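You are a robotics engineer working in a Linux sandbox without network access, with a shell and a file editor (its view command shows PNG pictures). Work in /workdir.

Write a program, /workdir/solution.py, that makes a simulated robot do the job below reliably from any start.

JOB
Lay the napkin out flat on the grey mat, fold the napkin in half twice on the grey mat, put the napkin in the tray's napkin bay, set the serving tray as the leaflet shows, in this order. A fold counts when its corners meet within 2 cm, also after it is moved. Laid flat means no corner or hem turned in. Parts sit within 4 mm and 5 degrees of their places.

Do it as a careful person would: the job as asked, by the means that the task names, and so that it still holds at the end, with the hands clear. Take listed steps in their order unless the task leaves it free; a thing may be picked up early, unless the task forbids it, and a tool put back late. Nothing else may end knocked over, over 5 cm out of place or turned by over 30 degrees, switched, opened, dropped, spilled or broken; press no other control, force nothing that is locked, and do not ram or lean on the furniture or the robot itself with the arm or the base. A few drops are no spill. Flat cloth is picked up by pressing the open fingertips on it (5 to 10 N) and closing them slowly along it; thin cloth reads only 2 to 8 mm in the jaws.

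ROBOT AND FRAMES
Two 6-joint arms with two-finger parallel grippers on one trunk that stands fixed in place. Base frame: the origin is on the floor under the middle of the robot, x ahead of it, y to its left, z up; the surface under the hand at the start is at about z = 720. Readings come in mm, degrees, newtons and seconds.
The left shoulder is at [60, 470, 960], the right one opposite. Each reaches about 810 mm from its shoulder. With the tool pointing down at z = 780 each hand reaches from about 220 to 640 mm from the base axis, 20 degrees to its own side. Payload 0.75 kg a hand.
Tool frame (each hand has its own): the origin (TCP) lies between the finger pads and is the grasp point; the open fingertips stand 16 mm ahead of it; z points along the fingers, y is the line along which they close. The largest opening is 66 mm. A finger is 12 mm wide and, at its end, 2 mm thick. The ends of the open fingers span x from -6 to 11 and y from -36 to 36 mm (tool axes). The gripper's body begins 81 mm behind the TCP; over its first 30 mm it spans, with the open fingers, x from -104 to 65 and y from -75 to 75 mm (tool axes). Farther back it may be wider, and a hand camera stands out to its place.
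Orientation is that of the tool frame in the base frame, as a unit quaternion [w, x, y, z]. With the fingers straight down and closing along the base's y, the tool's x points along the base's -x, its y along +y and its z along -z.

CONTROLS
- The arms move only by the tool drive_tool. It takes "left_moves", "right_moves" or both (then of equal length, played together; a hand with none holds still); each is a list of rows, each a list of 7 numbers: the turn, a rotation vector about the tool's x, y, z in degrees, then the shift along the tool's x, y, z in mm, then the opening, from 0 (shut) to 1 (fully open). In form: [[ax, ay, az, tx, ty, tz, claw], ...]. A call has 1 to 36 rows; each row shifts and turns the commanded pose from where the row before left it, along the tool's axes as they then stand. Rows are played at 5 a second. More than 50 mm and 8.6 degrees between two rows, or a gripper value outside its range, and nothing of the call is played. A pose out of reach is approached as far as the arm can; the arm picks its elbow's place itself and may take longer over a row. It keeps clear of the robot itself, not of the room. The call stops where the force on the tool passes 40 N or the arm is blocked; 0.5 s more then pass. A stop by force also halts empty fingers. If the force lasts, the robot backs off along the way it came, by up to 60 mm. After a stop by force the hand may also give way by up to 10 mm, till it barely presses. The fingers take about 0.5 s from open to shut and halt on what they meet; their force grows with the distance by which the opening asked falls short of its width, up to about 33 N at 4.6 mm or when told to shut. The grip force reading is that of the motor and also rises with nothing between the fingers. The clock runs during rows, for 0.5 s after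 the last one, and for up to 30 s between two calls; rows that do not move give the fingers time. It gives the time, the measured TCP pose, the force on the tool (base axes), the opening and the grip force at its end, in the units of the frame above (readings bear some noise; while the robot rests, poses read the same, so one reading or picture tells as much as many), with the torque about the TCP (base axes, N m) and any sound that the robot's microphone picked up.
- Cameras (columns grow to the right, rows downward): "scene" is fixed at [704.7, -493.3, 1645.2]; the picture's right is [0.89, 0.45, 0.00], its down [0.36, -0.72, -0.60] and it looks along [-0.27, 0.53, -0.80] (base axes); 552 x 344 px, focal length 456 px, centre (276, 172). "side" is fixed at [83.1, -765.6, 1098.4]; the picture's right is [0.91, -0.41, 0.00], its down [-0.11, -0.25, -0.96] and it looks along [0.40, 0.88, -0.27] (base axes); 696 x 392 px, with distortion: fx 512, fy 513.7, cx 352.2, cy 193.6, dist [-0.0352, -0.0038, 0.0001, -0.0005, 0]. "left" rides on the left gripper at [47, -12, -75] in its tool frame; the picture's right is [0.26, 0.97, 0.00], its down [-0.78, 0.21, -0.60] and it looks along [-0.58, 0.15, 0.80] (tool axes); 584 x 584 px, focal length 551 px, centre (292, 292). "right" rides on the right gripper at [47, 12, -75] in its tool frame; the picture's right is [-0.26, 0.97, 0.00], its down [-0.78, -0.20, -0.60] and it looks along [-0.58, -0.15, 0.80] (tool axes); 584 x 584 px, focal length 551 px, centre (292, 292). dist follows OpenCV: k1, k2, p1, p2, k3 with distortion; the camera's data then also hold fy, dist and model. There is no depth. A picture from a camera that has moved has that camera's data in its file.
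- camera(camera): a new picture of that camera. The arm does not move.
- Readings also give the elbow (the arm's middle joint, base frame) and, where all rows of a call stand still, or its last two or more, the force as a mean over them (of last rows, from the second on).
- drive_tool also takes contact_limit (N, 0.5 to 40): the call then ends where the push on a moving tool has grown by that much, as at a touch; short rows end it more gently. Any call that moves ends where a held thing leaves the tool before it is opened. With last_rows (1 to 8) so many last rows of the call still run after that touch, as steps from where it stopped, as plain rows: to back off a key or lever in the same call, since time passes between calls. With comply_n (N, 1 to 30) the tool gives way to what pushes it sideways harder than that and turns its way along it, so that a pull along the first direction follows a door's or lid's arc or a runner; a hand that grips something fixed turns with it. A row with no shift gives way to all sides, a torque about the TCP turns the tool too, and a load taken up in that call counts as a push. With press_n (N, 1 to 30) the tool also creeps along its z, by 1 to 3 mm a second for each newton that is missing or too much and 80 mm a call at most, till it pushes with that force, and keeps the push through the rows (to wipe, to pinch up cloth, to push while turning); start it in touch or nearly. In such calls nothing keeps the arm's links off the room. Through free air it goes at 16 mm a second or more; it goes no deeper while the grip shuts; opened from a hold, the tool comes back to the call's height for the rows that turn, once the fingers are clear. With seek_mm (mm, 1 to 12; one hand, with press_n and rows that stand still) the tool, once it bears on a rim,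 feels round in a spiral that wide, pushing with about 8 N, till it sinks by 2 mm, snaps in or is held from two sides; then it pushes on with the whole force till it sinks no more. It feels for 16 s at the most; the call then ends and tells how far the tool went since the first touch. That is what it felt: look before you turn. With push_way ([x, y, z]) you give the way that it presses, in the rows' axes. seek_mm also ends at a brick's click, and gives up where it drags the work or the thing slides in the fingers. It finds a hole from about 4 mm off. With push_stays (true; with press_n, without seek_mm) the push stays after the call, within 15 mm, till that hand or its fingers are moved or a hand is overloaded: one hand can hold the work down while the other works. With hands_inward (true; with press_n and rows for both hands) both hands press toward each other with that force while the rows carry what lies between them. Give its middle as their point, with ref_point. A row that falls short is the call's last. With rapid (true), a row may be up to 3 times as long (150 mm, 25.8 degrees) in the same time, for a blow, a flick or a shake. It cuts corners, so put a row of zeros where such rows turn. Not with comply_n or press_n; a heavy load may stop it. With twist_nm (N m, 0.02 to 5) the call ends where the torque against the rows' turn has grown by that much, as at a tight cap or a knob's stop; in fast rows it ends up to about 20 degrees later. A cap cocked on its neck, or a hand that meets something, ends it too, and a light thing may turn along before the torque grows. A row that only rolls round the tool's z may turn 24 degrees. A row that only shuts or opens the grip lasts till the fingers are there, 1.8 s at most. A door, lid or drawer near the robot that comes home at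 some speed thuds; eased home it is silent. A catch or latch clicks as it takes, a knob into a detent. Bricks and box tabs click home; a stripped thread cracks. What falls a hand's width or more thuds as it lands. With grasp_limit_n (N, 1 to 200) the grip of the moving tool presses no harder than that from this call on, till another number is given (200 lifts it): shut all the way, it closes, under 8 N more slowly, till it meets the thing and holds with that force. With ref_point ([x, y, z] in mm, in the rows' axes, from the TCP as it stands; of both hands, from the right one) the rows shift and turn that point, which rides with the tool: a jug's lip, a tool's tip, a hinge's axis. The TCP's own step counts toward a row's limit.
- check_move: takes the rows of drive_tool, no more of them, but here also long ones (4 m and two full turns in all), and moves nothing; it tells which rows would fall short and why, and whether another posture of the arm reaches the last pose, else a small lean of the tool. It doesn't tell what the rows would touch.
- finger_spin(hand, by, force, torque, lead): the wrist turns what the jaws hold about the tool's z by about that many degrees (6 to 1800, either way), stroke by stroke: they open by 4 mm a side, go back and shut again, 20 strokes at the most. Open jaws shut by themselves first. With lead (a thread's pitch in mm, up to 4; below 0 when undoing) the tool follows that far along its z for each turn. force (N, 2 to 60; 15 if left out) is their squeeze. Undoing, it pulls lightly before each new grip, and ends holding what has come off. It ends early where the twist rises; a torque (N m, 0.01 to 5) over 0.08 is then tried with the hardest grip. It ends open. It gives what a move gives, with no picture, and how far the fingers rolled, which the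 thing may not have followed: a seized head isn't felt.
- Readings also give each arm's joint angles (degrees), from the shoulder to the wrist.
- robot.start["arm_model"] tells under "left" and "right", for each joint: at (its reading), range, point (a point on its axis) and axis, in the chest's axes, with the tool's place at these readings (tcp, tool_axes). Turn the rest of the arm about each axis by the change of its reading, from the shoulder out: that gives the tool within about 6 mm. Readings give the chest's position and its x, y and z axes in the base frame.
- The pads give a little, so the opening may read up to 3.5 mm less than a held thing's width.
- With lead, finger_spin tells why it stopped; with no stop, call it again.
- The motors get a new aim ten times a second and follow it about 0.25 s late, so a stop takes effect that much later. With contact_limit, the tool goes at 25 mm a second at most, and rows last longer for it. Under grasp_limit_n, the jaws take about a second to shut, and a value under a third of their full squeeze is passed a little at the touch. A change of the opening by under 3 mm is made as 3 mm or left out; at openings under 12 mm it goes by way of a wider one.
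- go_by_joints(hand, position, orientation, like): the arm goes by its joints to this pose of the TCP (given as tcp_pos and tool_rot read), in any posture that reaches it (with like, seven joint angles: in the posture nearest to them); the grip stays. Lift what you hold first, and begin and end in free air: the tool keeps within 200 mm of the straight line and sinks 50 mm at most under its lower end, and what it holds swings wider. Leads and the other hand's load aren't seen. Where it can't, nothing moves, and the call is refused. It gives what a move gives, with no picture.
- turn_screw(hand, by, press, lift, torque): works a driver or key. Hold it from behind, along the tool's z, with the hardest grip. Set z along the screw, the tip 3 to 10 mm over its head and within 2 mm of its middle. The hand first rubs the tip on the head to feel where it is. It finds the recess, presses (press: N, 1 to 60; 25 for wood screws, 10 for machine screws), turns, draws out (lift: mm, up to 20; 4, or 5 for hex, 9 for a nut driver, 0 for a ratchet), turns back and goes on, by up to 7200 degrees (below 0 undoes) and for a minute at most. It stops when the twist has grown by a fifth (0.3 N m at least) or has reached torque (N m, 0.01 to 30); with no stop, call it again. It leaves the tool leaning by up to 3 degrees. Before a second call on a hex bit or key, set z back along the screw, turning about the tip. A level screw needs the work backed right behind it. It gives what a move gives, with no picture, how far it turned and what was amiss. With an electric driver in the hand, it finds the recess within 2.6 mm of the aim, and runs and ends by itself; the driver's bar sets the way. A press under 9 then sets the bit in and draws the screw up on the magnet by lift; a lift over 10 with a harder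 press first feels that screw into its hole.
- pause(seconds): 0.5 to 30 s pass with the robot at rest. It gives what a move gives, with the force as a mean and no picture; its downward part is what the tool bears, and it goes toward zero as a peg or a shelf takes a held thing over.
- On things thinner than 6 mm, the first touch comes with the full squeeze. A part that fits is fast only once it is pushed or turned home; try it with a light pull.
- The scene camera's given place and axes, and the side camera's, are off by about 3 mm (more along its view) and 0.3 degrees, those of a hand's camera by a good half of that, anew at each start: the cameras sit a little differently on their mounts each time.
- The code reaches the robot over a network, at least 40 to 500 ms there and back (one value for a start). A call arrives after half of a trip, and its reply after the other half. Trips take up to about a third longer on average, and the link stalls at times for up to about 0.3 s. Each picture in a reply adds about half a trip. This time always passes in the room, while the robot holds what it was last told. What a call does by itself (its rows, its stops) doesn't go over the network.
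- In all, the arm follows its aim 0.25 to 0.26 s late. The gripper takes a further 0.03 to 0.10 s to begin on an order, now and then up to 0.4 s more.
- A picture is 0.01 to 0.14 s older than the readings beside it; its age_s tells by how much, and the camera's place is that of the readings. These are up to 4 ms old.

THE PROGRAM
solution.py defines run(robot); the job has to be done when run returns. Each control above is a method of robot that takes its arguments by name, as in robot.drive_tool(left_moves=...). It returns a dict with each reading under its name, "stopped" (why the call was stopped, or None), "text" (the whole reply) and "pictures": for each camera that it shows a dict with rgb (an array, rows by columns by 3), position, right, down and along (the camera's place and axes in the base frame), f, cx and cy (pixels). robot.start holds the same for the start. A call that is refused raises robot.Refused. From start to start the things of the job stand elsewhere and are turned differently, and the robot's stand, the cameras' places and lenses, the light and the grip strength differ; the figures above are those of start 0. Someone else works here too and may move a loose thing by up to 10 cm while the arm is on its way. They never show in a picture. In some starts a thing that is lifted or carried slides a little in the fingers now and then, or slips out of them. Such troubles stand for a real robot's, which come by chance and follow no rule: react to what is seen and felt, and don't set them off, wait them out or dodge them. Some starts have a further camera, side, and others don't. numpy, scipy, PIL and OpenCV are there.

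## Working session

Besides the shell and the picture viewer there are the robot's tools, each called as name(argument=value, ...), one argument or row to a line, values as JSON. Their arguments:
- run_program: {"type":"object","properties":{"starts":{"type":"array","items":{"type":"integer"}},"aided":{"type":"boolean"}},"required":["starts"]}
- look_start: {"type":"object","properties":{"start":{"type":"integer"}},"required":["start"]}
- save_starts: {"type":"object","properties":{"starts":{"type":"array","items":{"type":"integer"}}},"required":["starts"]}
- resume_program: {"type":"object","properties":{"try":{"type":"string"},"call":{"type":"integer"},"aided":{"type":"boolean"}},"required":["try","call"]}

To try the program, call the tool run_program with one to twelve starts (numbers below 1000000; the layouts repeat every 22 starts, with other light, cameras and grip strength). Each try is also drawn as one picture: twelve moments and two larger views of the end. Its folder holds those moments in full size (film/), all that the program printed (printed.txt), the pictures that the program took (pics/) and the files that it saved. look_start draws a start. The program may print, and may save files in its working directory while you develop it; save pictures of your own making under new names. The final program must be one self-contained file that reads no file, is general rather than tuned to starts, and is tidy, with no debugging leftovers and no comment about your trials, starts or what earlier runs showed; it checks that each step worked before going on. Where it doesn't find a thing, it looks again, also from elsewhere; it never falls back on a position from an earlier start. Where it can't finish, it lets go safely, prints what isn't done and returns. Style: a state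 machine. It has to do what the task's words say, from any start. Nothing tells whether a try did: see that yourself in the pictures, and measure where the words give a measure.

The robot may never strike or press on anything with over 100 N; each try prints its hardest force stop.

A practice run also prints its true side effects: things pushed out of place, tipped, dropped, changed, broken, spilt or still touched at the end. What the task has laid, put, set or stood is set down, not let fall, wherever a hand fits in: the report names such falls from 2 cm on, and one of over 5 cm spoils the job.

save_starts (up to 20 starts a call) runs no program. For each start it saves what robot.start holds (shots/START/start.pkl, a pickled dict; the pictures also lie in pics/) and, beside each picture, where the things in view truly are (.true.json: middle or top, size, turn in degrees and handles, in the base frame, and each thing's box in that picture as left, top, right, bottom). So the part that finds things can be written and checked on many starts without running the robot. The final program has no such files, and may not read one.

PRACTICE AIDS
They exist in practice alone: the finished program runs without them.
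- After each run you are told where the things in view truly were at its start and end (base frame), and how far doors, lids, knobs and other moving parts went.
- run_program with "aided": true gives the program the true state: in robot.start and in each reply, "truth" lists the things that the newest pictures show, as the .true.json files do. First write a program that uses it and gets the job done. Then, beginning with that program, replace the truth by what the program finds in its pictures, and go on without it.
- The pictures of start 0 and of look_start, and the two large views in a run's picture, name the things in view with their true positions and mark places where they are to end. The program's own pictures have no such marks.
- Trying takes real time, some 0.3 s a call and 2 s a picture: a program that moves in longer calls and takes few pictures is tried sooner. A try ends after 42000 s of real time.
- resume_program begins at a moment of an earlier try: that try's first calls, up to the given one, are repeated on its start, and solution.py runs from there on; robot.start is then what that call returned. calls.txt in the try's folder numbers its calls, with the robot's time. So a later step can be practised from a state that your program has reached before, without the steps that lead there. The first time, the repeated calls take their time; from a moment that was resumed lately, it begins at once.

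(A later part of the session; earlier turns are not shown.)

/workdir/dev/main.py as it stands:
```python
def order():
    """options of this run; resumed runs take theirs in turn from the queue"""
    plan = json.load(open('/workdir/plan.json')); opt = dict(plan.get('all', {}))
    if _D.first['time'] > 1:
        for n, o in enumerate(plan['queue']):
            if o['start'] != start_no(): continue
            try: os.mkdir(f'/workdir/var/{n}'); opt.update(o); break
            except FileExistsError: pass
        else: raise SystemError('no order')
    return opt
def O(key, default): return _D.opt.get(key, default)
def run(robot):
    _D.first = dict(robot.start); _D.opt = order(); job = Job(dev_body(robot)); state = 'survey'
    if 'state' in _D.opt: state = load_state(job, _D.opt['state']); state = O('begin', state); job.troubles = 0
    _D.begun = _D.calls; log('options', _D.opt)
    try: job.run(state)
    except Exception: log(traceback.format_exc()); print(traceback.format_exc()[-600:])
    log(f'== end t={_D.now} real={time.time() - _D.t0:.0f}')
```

```bash
cd /workdir && cat plan.json && wc -l src/*.py dev/main.py && cat src/a_core.py
```

```text
{"all": {"troubles": 0}, "queue": [{"start": 6, "state": "/workdir/runs/110_start6/s0218_fold_second.pkl"}, {"start": 6, "state": "/workdir/runs/110_start6/s0218_fold_second.pkl", "yaw2": -180, "until": "stow"}, {"start": 19, "state": "/workdir/runs/110_start19/s0095_hand_over_hem.pkl"}]}  566 src/a_core.py
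   71 src/b_calib.py
   94 src/c_plan.py
  145 src/d_cloth_sight.py
  410 src/f_cloth.py
   83 src/h_job.py
   75 src/z_dev.py
   18 dev/main.py
 1462 total
"""Lay out and fold a napkin, put it in the tray's bay and set the condiment tray.

Lengths are in mm and angles in degrees; places are in the robot's base frame.
"""
import warnings

import cv2
import numpy as np
from scipy import ndimage
from scipy.optimize import least_squares
from scipy.spatial.transform import Rotation

TABLE = 720.0
UP = np.array([0.0, 0.0, 1.0])


class Trouble(Exception):
    """A step did not work out."""


# ---------------------------------------------------------------- geometry

def turn(*vector):
    return Rotation.from_rotvec(np.ravel(vector), degrees=True).as_matrix()


def turn_vector(matrix):
    return Rotation.from_matrix(matrix).as_rotvec(degrees=True)


def turn_between(a, b):
    axis = np.cross(a, b)
    return turn(unit(axis) * np.degrees(np.arctan2(norm(axis), np.dot(a, b))))


def norm(v):
    return np.linalg.norm(v, axis=-1)


def unit(v):
    v = np.asarray(v, float)
    return v / np.maximum(norm(v), 1e-9)[..., None]


def heading(angle):
    return np.array([np.cos(np.radians(angle)), np.sin(np.radians(angle)), 0.0])


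def bearing(v):
    return np.degrees(np.arctan2(v[1], v[0]))


def wrap(angle, period=360.0):
    return (angle + period / 2) % period - period / 2


def at(p, z):
    return np.array([p[0], p[1], z], float)


def ease(t):
    return t * t * (3 - 2 * t)


# -------------------------------------------------------------------- arms

JAW = 66.0          # widest opening
TIP = 16.0          # the fingertips stand this far ahead of the TCP
ROLL = 168.0        # the wrist rolls this far either way
FINGERS_DOWN = np.diag([-1.0, 1.0, -1.0])
CAMERA_PLACE, CAMERA_SIGHT = np.array([47.0, -12.0, -75.0]), np.array([-0.58, 0.15, 0.80])


def facing(yaw, lean=0.0, side=0.0):
    """Tool axes with the fingers down and closing across yaw, then leaning toward it and to its left."""
    return turn(0, 0, yaw) @ turn(side, -lean, 0) @ FINGERS_DOWN


class Arm:
    """Kinematics of one arm, with the offsets between its motors and its links."""

    LINKS = np.array([[0, 0, 0], [60, 0, 300], [0, 0, 300], [0, 0, 0], [0, 0, 0], [0, 0, 200]], float)
    MOVING = [0, 1, 3, 4, 5, 6]
    GIVE = np.array([0, 1.75, 2.1, 0, 0, 0]) * 1e-4     # degrees for each N mm
    BENCH = np.array([208.0, 615.0, 836.0])     # a corner of the bench that the arms stand on
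    HAND = np.array([[0, 0, 16, 26], [0, 0, -40, 26], [-30, 0, -96, 44], [0, 0, -96, 38], [0, 0, -150, 14],
                     [0, 0, -200, 10], [0, 60, -96, 24], [0, -60, -96, 24]], float)  # balls round the hand: place in tool axes, radius

    def __init__(self, name, start):
        model = start["arm_model"][name]
        self.name, self.side = name, 1 if name == "left" else -1
        self.shoulder = np.array(model["point"][1]) + start["chest position"]
        s = model["axis"][0][2]
        self.axes = np.array([[0, 0, s], [0, 1, 0], [0, 1, 0], [0, 0, s], [0, 1, 0], [0, 0, s]], float)
        self.limits = np.array(model["range"])[self.MOVING]
        self.offsets = np.zeros(6)
        self.mount = np.zeros(6)
        self.lag = np.zeros(6)
        self.read(start)
        self.command = self.read_pose
        self.opening = min(self.width, JAW)

    def read(self, reply):
        w, x, y, z = reply[self.name + "_tool_rot"]
        self.read_pose = (np.array(reply[self.name + "_tcp_pos"]), Rotation.from_quat([x, y, z, w]).as_matrix())
        self.joints = np.array(reply[self.name + "_joint angles"])[self.MOVING]
        self.width = reply[self.name + "_grip_width"]
        self.force = np.array(reply.get(self.name + "_mean force", reply[self.name + "_force"]))

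    def chain(self, q):
        """The tool's pose, and each joint's axis and place."""
        p, R, axes, places = self.shoulder, np.eye(3), [], []
        for axis, link, angle in zip(self.axes, self.LINKS, q):
            axes.append(R @ axis)
            places.append(p)
            R = R @ turn(axis * angle)
            p = p + R @ link
        return p, R, np.array(axes), np.array(places)

    def solve(self, p, R, near=np.zeros(6)):
        """Joint angles for a pose, elbow up and forearm rolled as in near; None if it is too far or too near."""
        wrist = p - R @ self.LINKS[5] - self.shoulder
        upper, fore, far = norm(self.LINKS[1]), norm(self.LINKS[2]), norm(wrist)
        if not 60 < far < upper + fore - 2:
            return None
        crank = np.degrees(np.arctan2(self.LINKS[1, 0], self.LINKS[1, 2]))
        lean = np.degrees(np.arctan2(norm(wrist[:2]), wrist[2])
                          - np.arccos((upper ** 2 + far ** 2 - fore ** 2) / (2 * upper * far)))
        bend = np.degrees(np.arccos((far ** 2 - upper ** 2 - fore ** 2) / (2 * upper * fore)))
        rest = (turn(0, 0, bearing(wrist)) @ turn(0, lean + bend, 0)).T @ R
        s = self.axes[0, 2]
        roll = s * near[3] + wrap(bearing(rest[:, 2]) - s * near[3], 180)
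        rest = turn(0, 0, -roll) @ rest
        pitch = np.degrees(np.arctan2(rest[0, 2], rest[2, 2]))
        spin = bearing((turn(0, -pitch, 0) @ rest)[:, 0])
        return np.array([s * bearing(wrist), lean - crank, bend + crank, s * roll, pitch, s * spin])

    def reaches(self, p, R, spare=1.0):
        q, margin = self.solve(p, R), spare * np.array([2, 2, 2, 5, 5, 5])
        if q is None or not 23 + margin[2] < q[2] < 155 - margin[2]:
            return False
        hand = p + self.HAND[:, :3] @ R.T
        if np.any(norm(np.maximum(np.abs(hand) - self.BENCH, 0)) < self.HAND[:, 3] + 4 * spare):
            return False
        q = q - self.offsets
        return bool(np.all(q > self.limits[:, 0] + margin) and np.all(q < self.limits[:, 1] - margin))

    def line(self, first, p, R):
        """Joint angles that take the TCP straight from a posture to a pose, without swinging the wrist over."""
        last = self.solve(p, R)
        if last is None:
            raise Trouble(f"the {self.name} hand cannot reach {np.round(p)}")
        ends = np.array([[*place, *self.stance(place, axes)] for place, axes in (self.chain(first)[:2], (p, R))])
        keys = np.linspace(*ends, 13)
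        try:
            q = [first]
            for key in keys[1:-1]:
                q.append(self.solve(key[:3], self.nearest_attitude(key[:3], *key[3:], spare=0.0), q[-1]))
            q = np.array(q + [self.solve(p, R, q[-1])])
            steps = np.abs(np.diff(q[:, 3:], axis=0))
            if (steps.max() < 40 and np.abs(q[:, 3]).max() < 140 and np.abs(q[:, 5]).max() < 174
                    and steps[np.abs(q[1:, 4]) < 8, 0].sum() < 6):
                return q
        except Trouble:
            pass
        if abs(last[4]) < 3:
            last[3], last[5] = first[3], np.clip(last[3] + last[5] - first[3], -ROLL, ROLL)
        q = np.linspace(first, last, 13)
        share = np.concatenate([[0], np.cumsum(np.clip(np.abs(q[1:, 4] + q[:-1, 4]) / 2 - 6, 0.01, 15))])
        rolled = first[3] + (last[3] - first[3]) * share / share[-1]
        q[:, 3], q[:, 5] = rolled, np.clip(q[:, 5] + q[:, 3] - rolled, -174, 174)
        for joints, key in zip(q[1:-1], keys[1:-1]):
            for _ in range(4):
                here, _, axes, places = self.chain(joints)
                step = np.linalg.lstsq(np.cross(axes[:3], here - places[:3]).T, key[:3] - here, rcond=0.05)[0]
                joints[:3] = np.clip(joints[:3] + np.clip(np.degrees(step), -15, 15), [-170, -100, 25], [170, 68, 153])
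        return q

    def yielding(self, q, newtons):
        """How far beyond a posture the soft joints must be sent to press down that hard in it."""
        p, _, axes, places = self.chain(q)
        return (np.cross(p - places, -UP) * axes).sum(1) * self.GIVE * newtons

    def error(self, q, offsets=None):
        """The shift and turn that take a read pose to the true one."""
        p, R = self.chain(q)[:2]
        true_p, true_R = self.chain(q + (self.offsets if offsets is None else offsets))[:2]
        change = true_R @ R.T
        return true_p - change @ p, change

    @property
    def pose(self):
        shift, change = self.error(self.joints)
        return shift + change @ self.read_pose[0], change @ self.read_pose[1]

    @property
    def place(self):
        return self.pose[0]

    @property
    def tips(self):
        p, R = self.pose
        return p + R[:, 2] * TIP

    @property
    def holds(self):
        return self.opening == 0 and self.width > 0.25

    def azimuth(self, p):
        return bearing(np.asarray(p[:2]) - self.shoulder[:2])

    def attitude(self, p, lean=0.0, roll=0.0, side=0.0):
        """Fingers down, rolled about themselves, then leaning away from the shoulder and to its left."""
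        return facing(self.azimuth(p), lean, side) @ turn(0, 0, -roll)

    def stance(self, p, R):
        """The lean, roll and side that attitude() takes for this pose."""
        local = turn(0, 0, -self.azimuth(p)) @ R
        swing = turn_between(-UP, local[:, 2])
        side, back, _ = turn_vector(swing)
        return -back, bearing((swing.T @ local @ FINGERS_DOWN)[:, 0]), side

    def nearest_attitude(self, p, lean, roll, side=0.0, spare=1.0):
        """The attitude, with its lean changed as little as the arm's reach demands."""
        for change in sorted(range(-70, 71), key=abs):
            R = self.attitude(p, lean + change, roll, side)
            if self.reaches(p, R, spare):
                return R
        raise Trouble(f"the {self.name} hand cannot reach {np.round(p)}")

    def aim(self, p, lean=0.0, yaw=None, opening=None):
        """A stop for Body.go(); with the fingers down the camera looks toward yaw and they close across it."""
        return self.rolled(p, lean, 0.0 if yaw is None else np.clip(wrap(yaw - self.azimuth(p)), -ROLL, ROLL), opening)

    def rolled(self, p, lean, roll, opening=None):
        p = np.asarray(p, float)
        return p, self.nearest_attitude(p, lean, roll), opening

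    def handy(self, p, yaw):
        """Of yaw and its opposite, the one that rolls the wrist less."""
        return self.azimuth(p) + wrap(yaw - self.azimuth(p), 180)

    def poised(self, spot, R, opening=None):
        """A stop with the fingertips on a spot, leaning away from R as little as the reach demands."""
        out = np.cross(heading(self.azimuth(spot)), UP)
        for lean in sorted(range(-30, 61, 2), key=abs):
            axes = turn(out * lean) @ R
            if self.reaches(spot - axes[:, 2] * TIP, axes, 1.5):
                return spot - axes[:, 2] * TIP, axes, opening
        raise Trouble(f"the {self.name} hand cannot reach {np.round(spot)}")

    def standing(self, spot, yaw, lean=0.0):
        """Tool axes with both fingertips on a spot, closing across yaw and leaning as near to lean as may be."""
        for change in sorted(range(-44, 45, 2), key=abs):
            R = facing(yaw, lean + change)
            if all(self.reaches(spot - R[:, 2] * TIP + rise * UP, R, spare) for rise, spare in ((-24, 0), (0, 1.5), (50, 1.5))):
                return R
        raise Trouble(f"the {self.name} hand cannot stand at {np.round(spot)}")

    def pointing(self, p, yaw, lean, opening=None):
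        """A stop with the fingers as near to that yaw and lean as the reach allows."""
        ways = [(way, change) for way in np.linspace(yaw, self.azimuth(p), 6) for change in range(-30, 22, 3)]
        for way, change in sorted(ways, key=lambda option: abs(option[0] - yaw) + abs(option[1])):
            if self.reaches(p, facing(way, lean + change)):
                return p, facing(way, lean + change), opening
        raise Trouble(f"the {self.name} hand cannot reach {np.round(p)}")

    def within_reach(self, x, radius):
        """The spot on the table at that x and that far from the shoulder, toward the other arm."""
        across = np.sqrt(radius ** 2 - (x - self.shoulder[0]) ** 2)
        return np.array([x, self.shoulder[1] - self.side * across, TABLE])

    def overlooking(self, spot, height):
        """A stop from which the camera looks down at a spot, as steeply as the arm allows."""
        out = heading(self.azimuth(spot))
        ways = [(slant, share) for slant in range(0, 66, 3) for share in (1.0, 0.88, 0.76)]
        for slant, share in sorted(ways, key=lambda way: way[0] - 200 * way[1]):
            stop = self.sighting(spot + height * share * (turn(np.cross(out, UP) * slant) @ UP), spot, bearing(out))
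            if stop:
                return stop
        raise Trouble(f"the {self.name} camera cannot look at {np.round(spot)}")

    def sighting(self, eye, target, yaw=None):
        """A stop that puts the hand's camera at eye, looking at target; None if it is out of reach."""
        mirror = np.array([1, self.side, 1])
        way = unit(np.asarray(target, float) - eye)
        yaw = bearing(way) if yaw is None else yaw
        tilt = np.degrees(np.arctan2(way @ heading(yaw), -way[2]))
        R = facing(yaw, tilt - 36)
        R = turn_between(R @ (CAMERA_SIGHT * mirror), way) @ R
        p = eye - R @ (CAMERA_PLACE * mirror)
        return (p, R, JAW) if self.reaches(p, R) else None


# ---------------------------------------------------------------- pictures

FINGER_SHAPES = ([[0, 118], [135, 105], [132, 195], [0, 435]],
                 [[445, 245], [472, 192], [584, 255], [584, 584], [505, 584]])


class View:
    """A picture with its camera; a hand camera's place follows the arm's calibration."""

    def __init__(self, name, picture, arm=None):
        self.name, self.arm, self.rgb = name, arm, np.asarray(picture["rgb"])
        self.focal = np.array([picture["f"], picture.get("fy", picture["f"])])
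        self.centre = np.array([picture["cx"], picture["cy"]])
        self.bulge = np.array(picture.get("dist", [0.0, 0.0]))[:2]
        u, _, v = np.linalg.svd(np.array([picture["right"], picture["down"], picture["along"]]).T)
        self.given = (np.array(picture["position"], float), u @ v)
        self.joints = arm.joints if arm else None
        self.width = arm.width if arm else None
        self.locate()

    def located(self, offsets, mount):
        p, R = self.given
        shift, change = self.arm.error(self.joints, offsets)
        return shift + change @ (p + R @ mount[3:]), change @ R @ turn(mount[:3])

    def locate(self):
        self.eye, self.axes = self.located(self.arm.offsets, self.arm.mount) if self.arm else self.given

    def project(self, points):
        """Pixel indices of points; those behind the camera land far outside."""
        c = (np.asarray(points, float) - self.eye) @ self.axes
        x = np.where(c[..., 2:] > 1, c[..., :2] / np.maximum(c[..., 2:], 1), 50.0)
        r2 = np.minimum((x ** 2).sum(-1, keepdims=True), 1.5)
        return x * (1 + self.bulge[0] * r2 + self.bulge[1] * r2 ** 2) * self.focal + self.centre - 0.5

    def own_rays(self, pixels):
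        x = seen = (np.asarray(pixels, float) + 0.5 - self.centre) / self.focal
        for _ in range(4):
            r2 = (x ** 2).sum(-1, keepdims=True)
            x = seen / (1 + self.bulge[0] * r2 + self.bulge[1] * r2 ** 2)
        return unit(np.concatenate([x, np.ones_like(x[..., :1])], -1))

    def on_level(self, pixels, z):
        rays = self.own_rays(pixels) @ self.axes.T
        return self.eye + rays * ((z - self.eye[2]) / np.minimum(rays[..., 2:], -1e-3))

    def shows(self, image, points):
        """What an image of this view holds at a grid of points; NaN where they are not seen."""
        image = image.astype(np.float32)
        image[self.free() == 0] = np.nan
        return cv2.remap(image, self.project(points).astype(np.float32), None, cv2.INTER_LINEAR,
                         borderValue=(np.nan,) * 3)

    def free(self):
        """The part of the picture that the open fingers leave free."""
        mask = np.ones(self.rgb.shape[:2], np.uint8)
        if self.arm:
            for shape in FINGER_SHAPES:
                cv2.fillPoly(mask, [np.array(shape)], 0)
            mask = cv2.erode(mask if self.name == "left" else mask[:, ::-1].copy(), np.ones((11, 11), np.uint8))
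        return mask


# ------------------------------------------------------------------ motion

class Body:
    """Both arms and the cameras, moved in true poses."""

    ROW_MM, ROW_DEGREES, ROWS = 46.0, 7.9, 36

    def __init__(self, robot):
        self.robot = robot
        self.left, self.right = Arm("left", robot.start), Arm("right", robot.start)
        self.arms = (self.left, self.right)

    def other(self, arm):
        return self.right if arm is self.left else self.left

    def take(self, reply):
        for arm in self.arms:
            arm.read(reply)
        return reply

    def view(self, camera):
        arm = camera if isinstance(camera, Arm) else None
        name = arm.name if arm else camera
        return View(name, self.robot.camera(camera=name)["pictures"][name], arm)

    def wait(self, seconds):
        self.take(self.robot.pause(seconds=seconds))

    def drive(self, aims, **options):
        """Play rows through the aims, {arm: [(place, axes, opening), ...]} as the motors read them.

        Returns why they were cut short, or None.
        """
        count = len(next(iter(aims.values())))
        for first in range(0, count, self.ROWS):
            moves = {}
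            for arm, poses in aims.items():
                rows = moves[arm.name + "_moves"] = []
                for p, R, opening in poses[first:first + self.ROWS]:
                    last_p, last_R = arm.command
                    row = [*turn_vector(last_R.T @ R), *(last_R.T @ (p - last_p)), np.clip(opening / JAW, 0, 1)]
                    rows.append([float(v) for v in row])
                    arm.command, arm.opening = (p, R), opening
            reply = self.take(self.robot.drive_tool(**moves, **options))
            stopped = reply["stopped"] or next((key for key in reply if "out of reach" in key), None)
            if stopped or "press_n" in options:
                for arm in aims:
                    arm.command = arm.read_pose
            if stopped:
                return stopped
        return None

    def follow(self, curves, speed=200.0, **options):
        """Move along curves, {arm: t -> (joint angles, opening)} with t from 0 to 1, at up to speed mm/s."""
        gaps = {}
        for arm, curve in curves.items():
            p, R = arm.chain(curve(0)[0] - arm.offsets)[:2]
            gaps[arm] = arm.command[0] - p, turn_vector(arm.command[1] @ R.T)

        def aims_at(arm, times):
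            for t in times:
                q, opening = curves[arm](t)
                p, R = arm.chain(q - arm.offsets)[:2]
                left = max(0.0, 1 - 4 * t)
                yield p + gaps[arm][0] * left, turn(gaps[arm][1] * left) @ R, opening

        fine = np.linspace(0, 1, 61)
        effort = np.zeros(len(fine) - 1)
        for arm, curve in curves.items():
            poses = list(aims_at(arm, fine))
            effort = np.maximum(effort, np.abs(np.diff([curve(t)[0] for t in fine], axis=0)).max(1) / 14)
            effort = np.maximum(effort, [max(norm(b[0] - a[0]) / min(speed / 5, self.ROW_MM),
                                             norm(turn_vector(a[1].T @ b[1])) / self.ROW_DEGREES)
                                         for a, b in zip(poses, poses[1:])])
        done = np.concatenate([[0], np.cumsum(effort + 1e-6)])
        ramp = 2 if done[-1] > 2 else 0
        for count in range(int(np.ceil(done[-1])) + ramp, 400):
            steps = np.minimum(np.minimum(np.arange(count) + 1, count - np.arange(count)), ramp + 1)
            times = np.interp(np.cumsum(steps) / steps.sum() * done[-1], done, fine)
            aims = {arm: list(aims_at(arm, times)) for arm in curves}
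            if all(norm(b[0] - a[0]) < 49.5 and norm(turn_vector(a[1].T @ b[1])) < 8.5
                   for arm, poses in aims.items() for a, b in zip([arm.command] + poses, poses)):
                return self.drive(aims, **options)
        raise Trouble("no smooth way was found for the arm")

    def route(self, arm, *stops):
        """A curve from here through stops (place, axes, opening); None keeps a value."""
        joints, openings = [arm.joints + arm.offsets], [arm.opening]
        for p, R, opening in stops:
            if R is None:
                R = arm.nearest_attitude(p, *arm.stance(*arm.chain(joints[-1])[:2]))
            joints += list(arm.line(joints[-1], p, R)[1:])
            openings.append(openings[-1] if opening is None else opening)
        table = np.column_stack([joints, np.interp(np.linspace(0, 1, len(joints)), np.linspace(0, 1, len(openings)), openings)])

        def curve(t):
            row = np.array([np.interp(t, np.linspace(0, 1, len(table)), column) for column in table.T])
            return row[:6], row[6]
        return curve

    def move(self, stops, **options):
        """Take arms through their stops, {arm: [stop, ...]}; a way that falls short is taken up again."""
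        for _ in range(3):
            stopped = self.follow({arm: self.route(arm, *way) for arm, way in stops.items()}, **options)
            if not stopped:
                return
            if "out of reach" not in stopped:
                raise Trouble(stopped)
            stops = {arm: way[-1:] for arm, way in stops.items()}
        raise Trouble("an arm did not get where it was sent")

    def go(self, arm, *stops, **options):
        self.move({arm: stops}, **options)

    def go_both(self, left_stops, right_stops, **options):
        self.move({self.left: left_stops, self.right: right_stops}, **options)

    def grip(self, arm, opening, rows=1, **options):
        return self.drive({arm: [(*arm.command, w) for w in np.linspace(arm.opening, opening, rows + 1)[1:]]},
                          **options)

    def shift(self, arm, by, rows=1, **options):
        """Move the command by a true shift, leaving the joints' lag as it is."""
        p, R = arm.command
        by = arm.error(arm.joints)[1].T @ np.asarray(by, float)
        return self.drive({arm: [(p + by * (k + 1) / rows, R, arm.opening) for k in range(rows)]}, **options)

    def settle(self, arm, p, R=None, within=1.5, tries=3):
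        """Work off what the soft joints lag behind a pose."""
        for _ in range(tries):
            here, axes = arm.pose
            twist = np.zeros(3) if R is None else turn_vector(R @ axes.T)
            if norm(p - here) < within and norm(twist) < within / 2:
                break
            step = (p - here) * min(1.0, 20 / max(norm(p - here), 1e-6))
            if self.drive({arm: [(arm.command[0] + step, turn(np.clip(twist, -3, 3)) @ arm.command[1], arm.opening)]}):
                break

    def bear(self, arm, poses, newtons):
        """Press the fingertips down through poses (place of the tips, axes, opening)."""
        aims = []
        for tips, R, opening in poses:
            q = arm.solve(tips - R[:, 2] * TIP, R, arm.joints)
            aims.append((*arm.chain(q + arm.yielding(q, newtons) + arm.lag - arm.offsets)[:2], opening))
        return self.drive({arm: aims})

    def touch(self, arm, spot, R, opening, within=2.0):
        """Set the fingertips down on a spot; returns the spot at the height at which they met it."""
        over, miss = spot - R[:, 2] * TIP, np.zeros(3)
        self.go(arm, (over + 50 * UP, R, opening), (over + 20 * UP, R, opening), speed=160)
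        for tries_left in (2, 1, 0):
            for height in (14, 7):
                self.settle(arm, over + height * UP - miss, R, within=1.0, tries=1)
            if arm.tips[2] > spot[2] + 11:
                self.settle(arm, over + 7 * UP - miss, R, within=1.0, tries=1)
            arm.lag = arm.solve(*arm.command, arm.joints) - arm.solve(*arm.read_pose, arm.joints)
            self.bear(arm, [(spot - miss + UP * z, R, opening) for z in (3, 0, 0)], 2)
            for _ in range(4):
                height = arm.tips[2]
                self.bear(arm, [(at(spot - miss, height), R, opening)], 4)
                if height - arm.tips[2] < 1.2:
                    break
            off = at(arm.tips - spot, 0)
            if not tries_left or abs(off @ R[:, 1]) < within and norm(off) < 2.5 * within:
                return at(spot - miss, arm.tips[2])
            miss = miss + 0.6 * off
            self.go(arm, (over + 30 * UP, R, opening))

    def pinch(self, arm, spot, R, opening, newtons=5.0, within=2.0, first=None):
        """Gather flat cloth between the fingertips; several layers are first pushed up into a ridge."""
        spot = self.touch(arm, spot, R, first or opening, within)
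        if first:
            ridge = O('ridge', 26)
            self.bear(arm, [(spot, R, width) for width in [first, *np.linspace(first, ridge, 10)]], newtons)
            self.bear(arm, [(spot + UP * rise, R, width) for rise, width in ((6, ridge), (12, ridge), (12, ridge), (12, opening), (12, opening), (6, opening))], 0)
            nap('ridge')  #D
            self.bear(arm, [(spot, R, opening)] * 2, newtons)
        widths = [opening, *np.linspace(opening, 0, 2 + int(opening / 5))]
        for _ in range(3):
            if not self.bear(arm, [(spot, R, width) for width in widths], newtons):
                break
            widths = np.linspace(arm.width, 0, 2 + int(arm.width / 5))
        log('   pinch', spot, 'tips', arm.tips - spot, 'w', arm.width, 'F', arm.force)  #D
        if not arm.holds:
            self.let_go(arm)
            raise Trouble("the fingers gathered no cloth")

    def slide(self, arm, spot, goal, yaw):
        """Press the open fingertips on cloth and take it along to the goal."""
        first, last = arm.standing(spot, yaw), arm.standing(goal, yaw)
        way, twist = at(goal - spot, 0), turn_vector(last @ first.T)
        spot = self.touch(arm, spot, first, 40, within=6)
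        shares = ease(np.linspace(0, 1, 4 + int(max(norm(way) / 18, norm(twist) / 3.5))))
        self.bear(arm, [(spot + way * t, turn(twist * t) @ first, 40) for t in shares], 6)
        self.go(arm, (arm.place + 60 * UP, None, None))

    def smooth_out(self, arm, way):
        """Set pinched cloth down that way on, and stroke it flat with the opening fingers."""
        tips, R = arm.tips, arm.pose[1]
        spot, arm.lag = at(tips + way, TABLE), np.zeros(6)
        self.go(arm, (spot - way * 0.4 + 12 * UP - R[:, 2] * TIP, R, None), speed=80)
        self.bear(arm, [(spot, R, 0)], 1)
        self.bear(arm, [(spot, R, opening) for opening in (0, 14, 28, 42)], 3)
        self.go(arm, (arm.place + 90 * UP, None, None))

    def let_go(self, arm, back=(0, 0, 0)):
        """Open a little, so that the fingers take no cloth along, and rise."""
        self.grip(arm, 24, 2)
        self.go(arm, (arm.place + back + 20 * UP, None, None), (arm.place + back + 90 * UP, None, JAW), speed=140)
```

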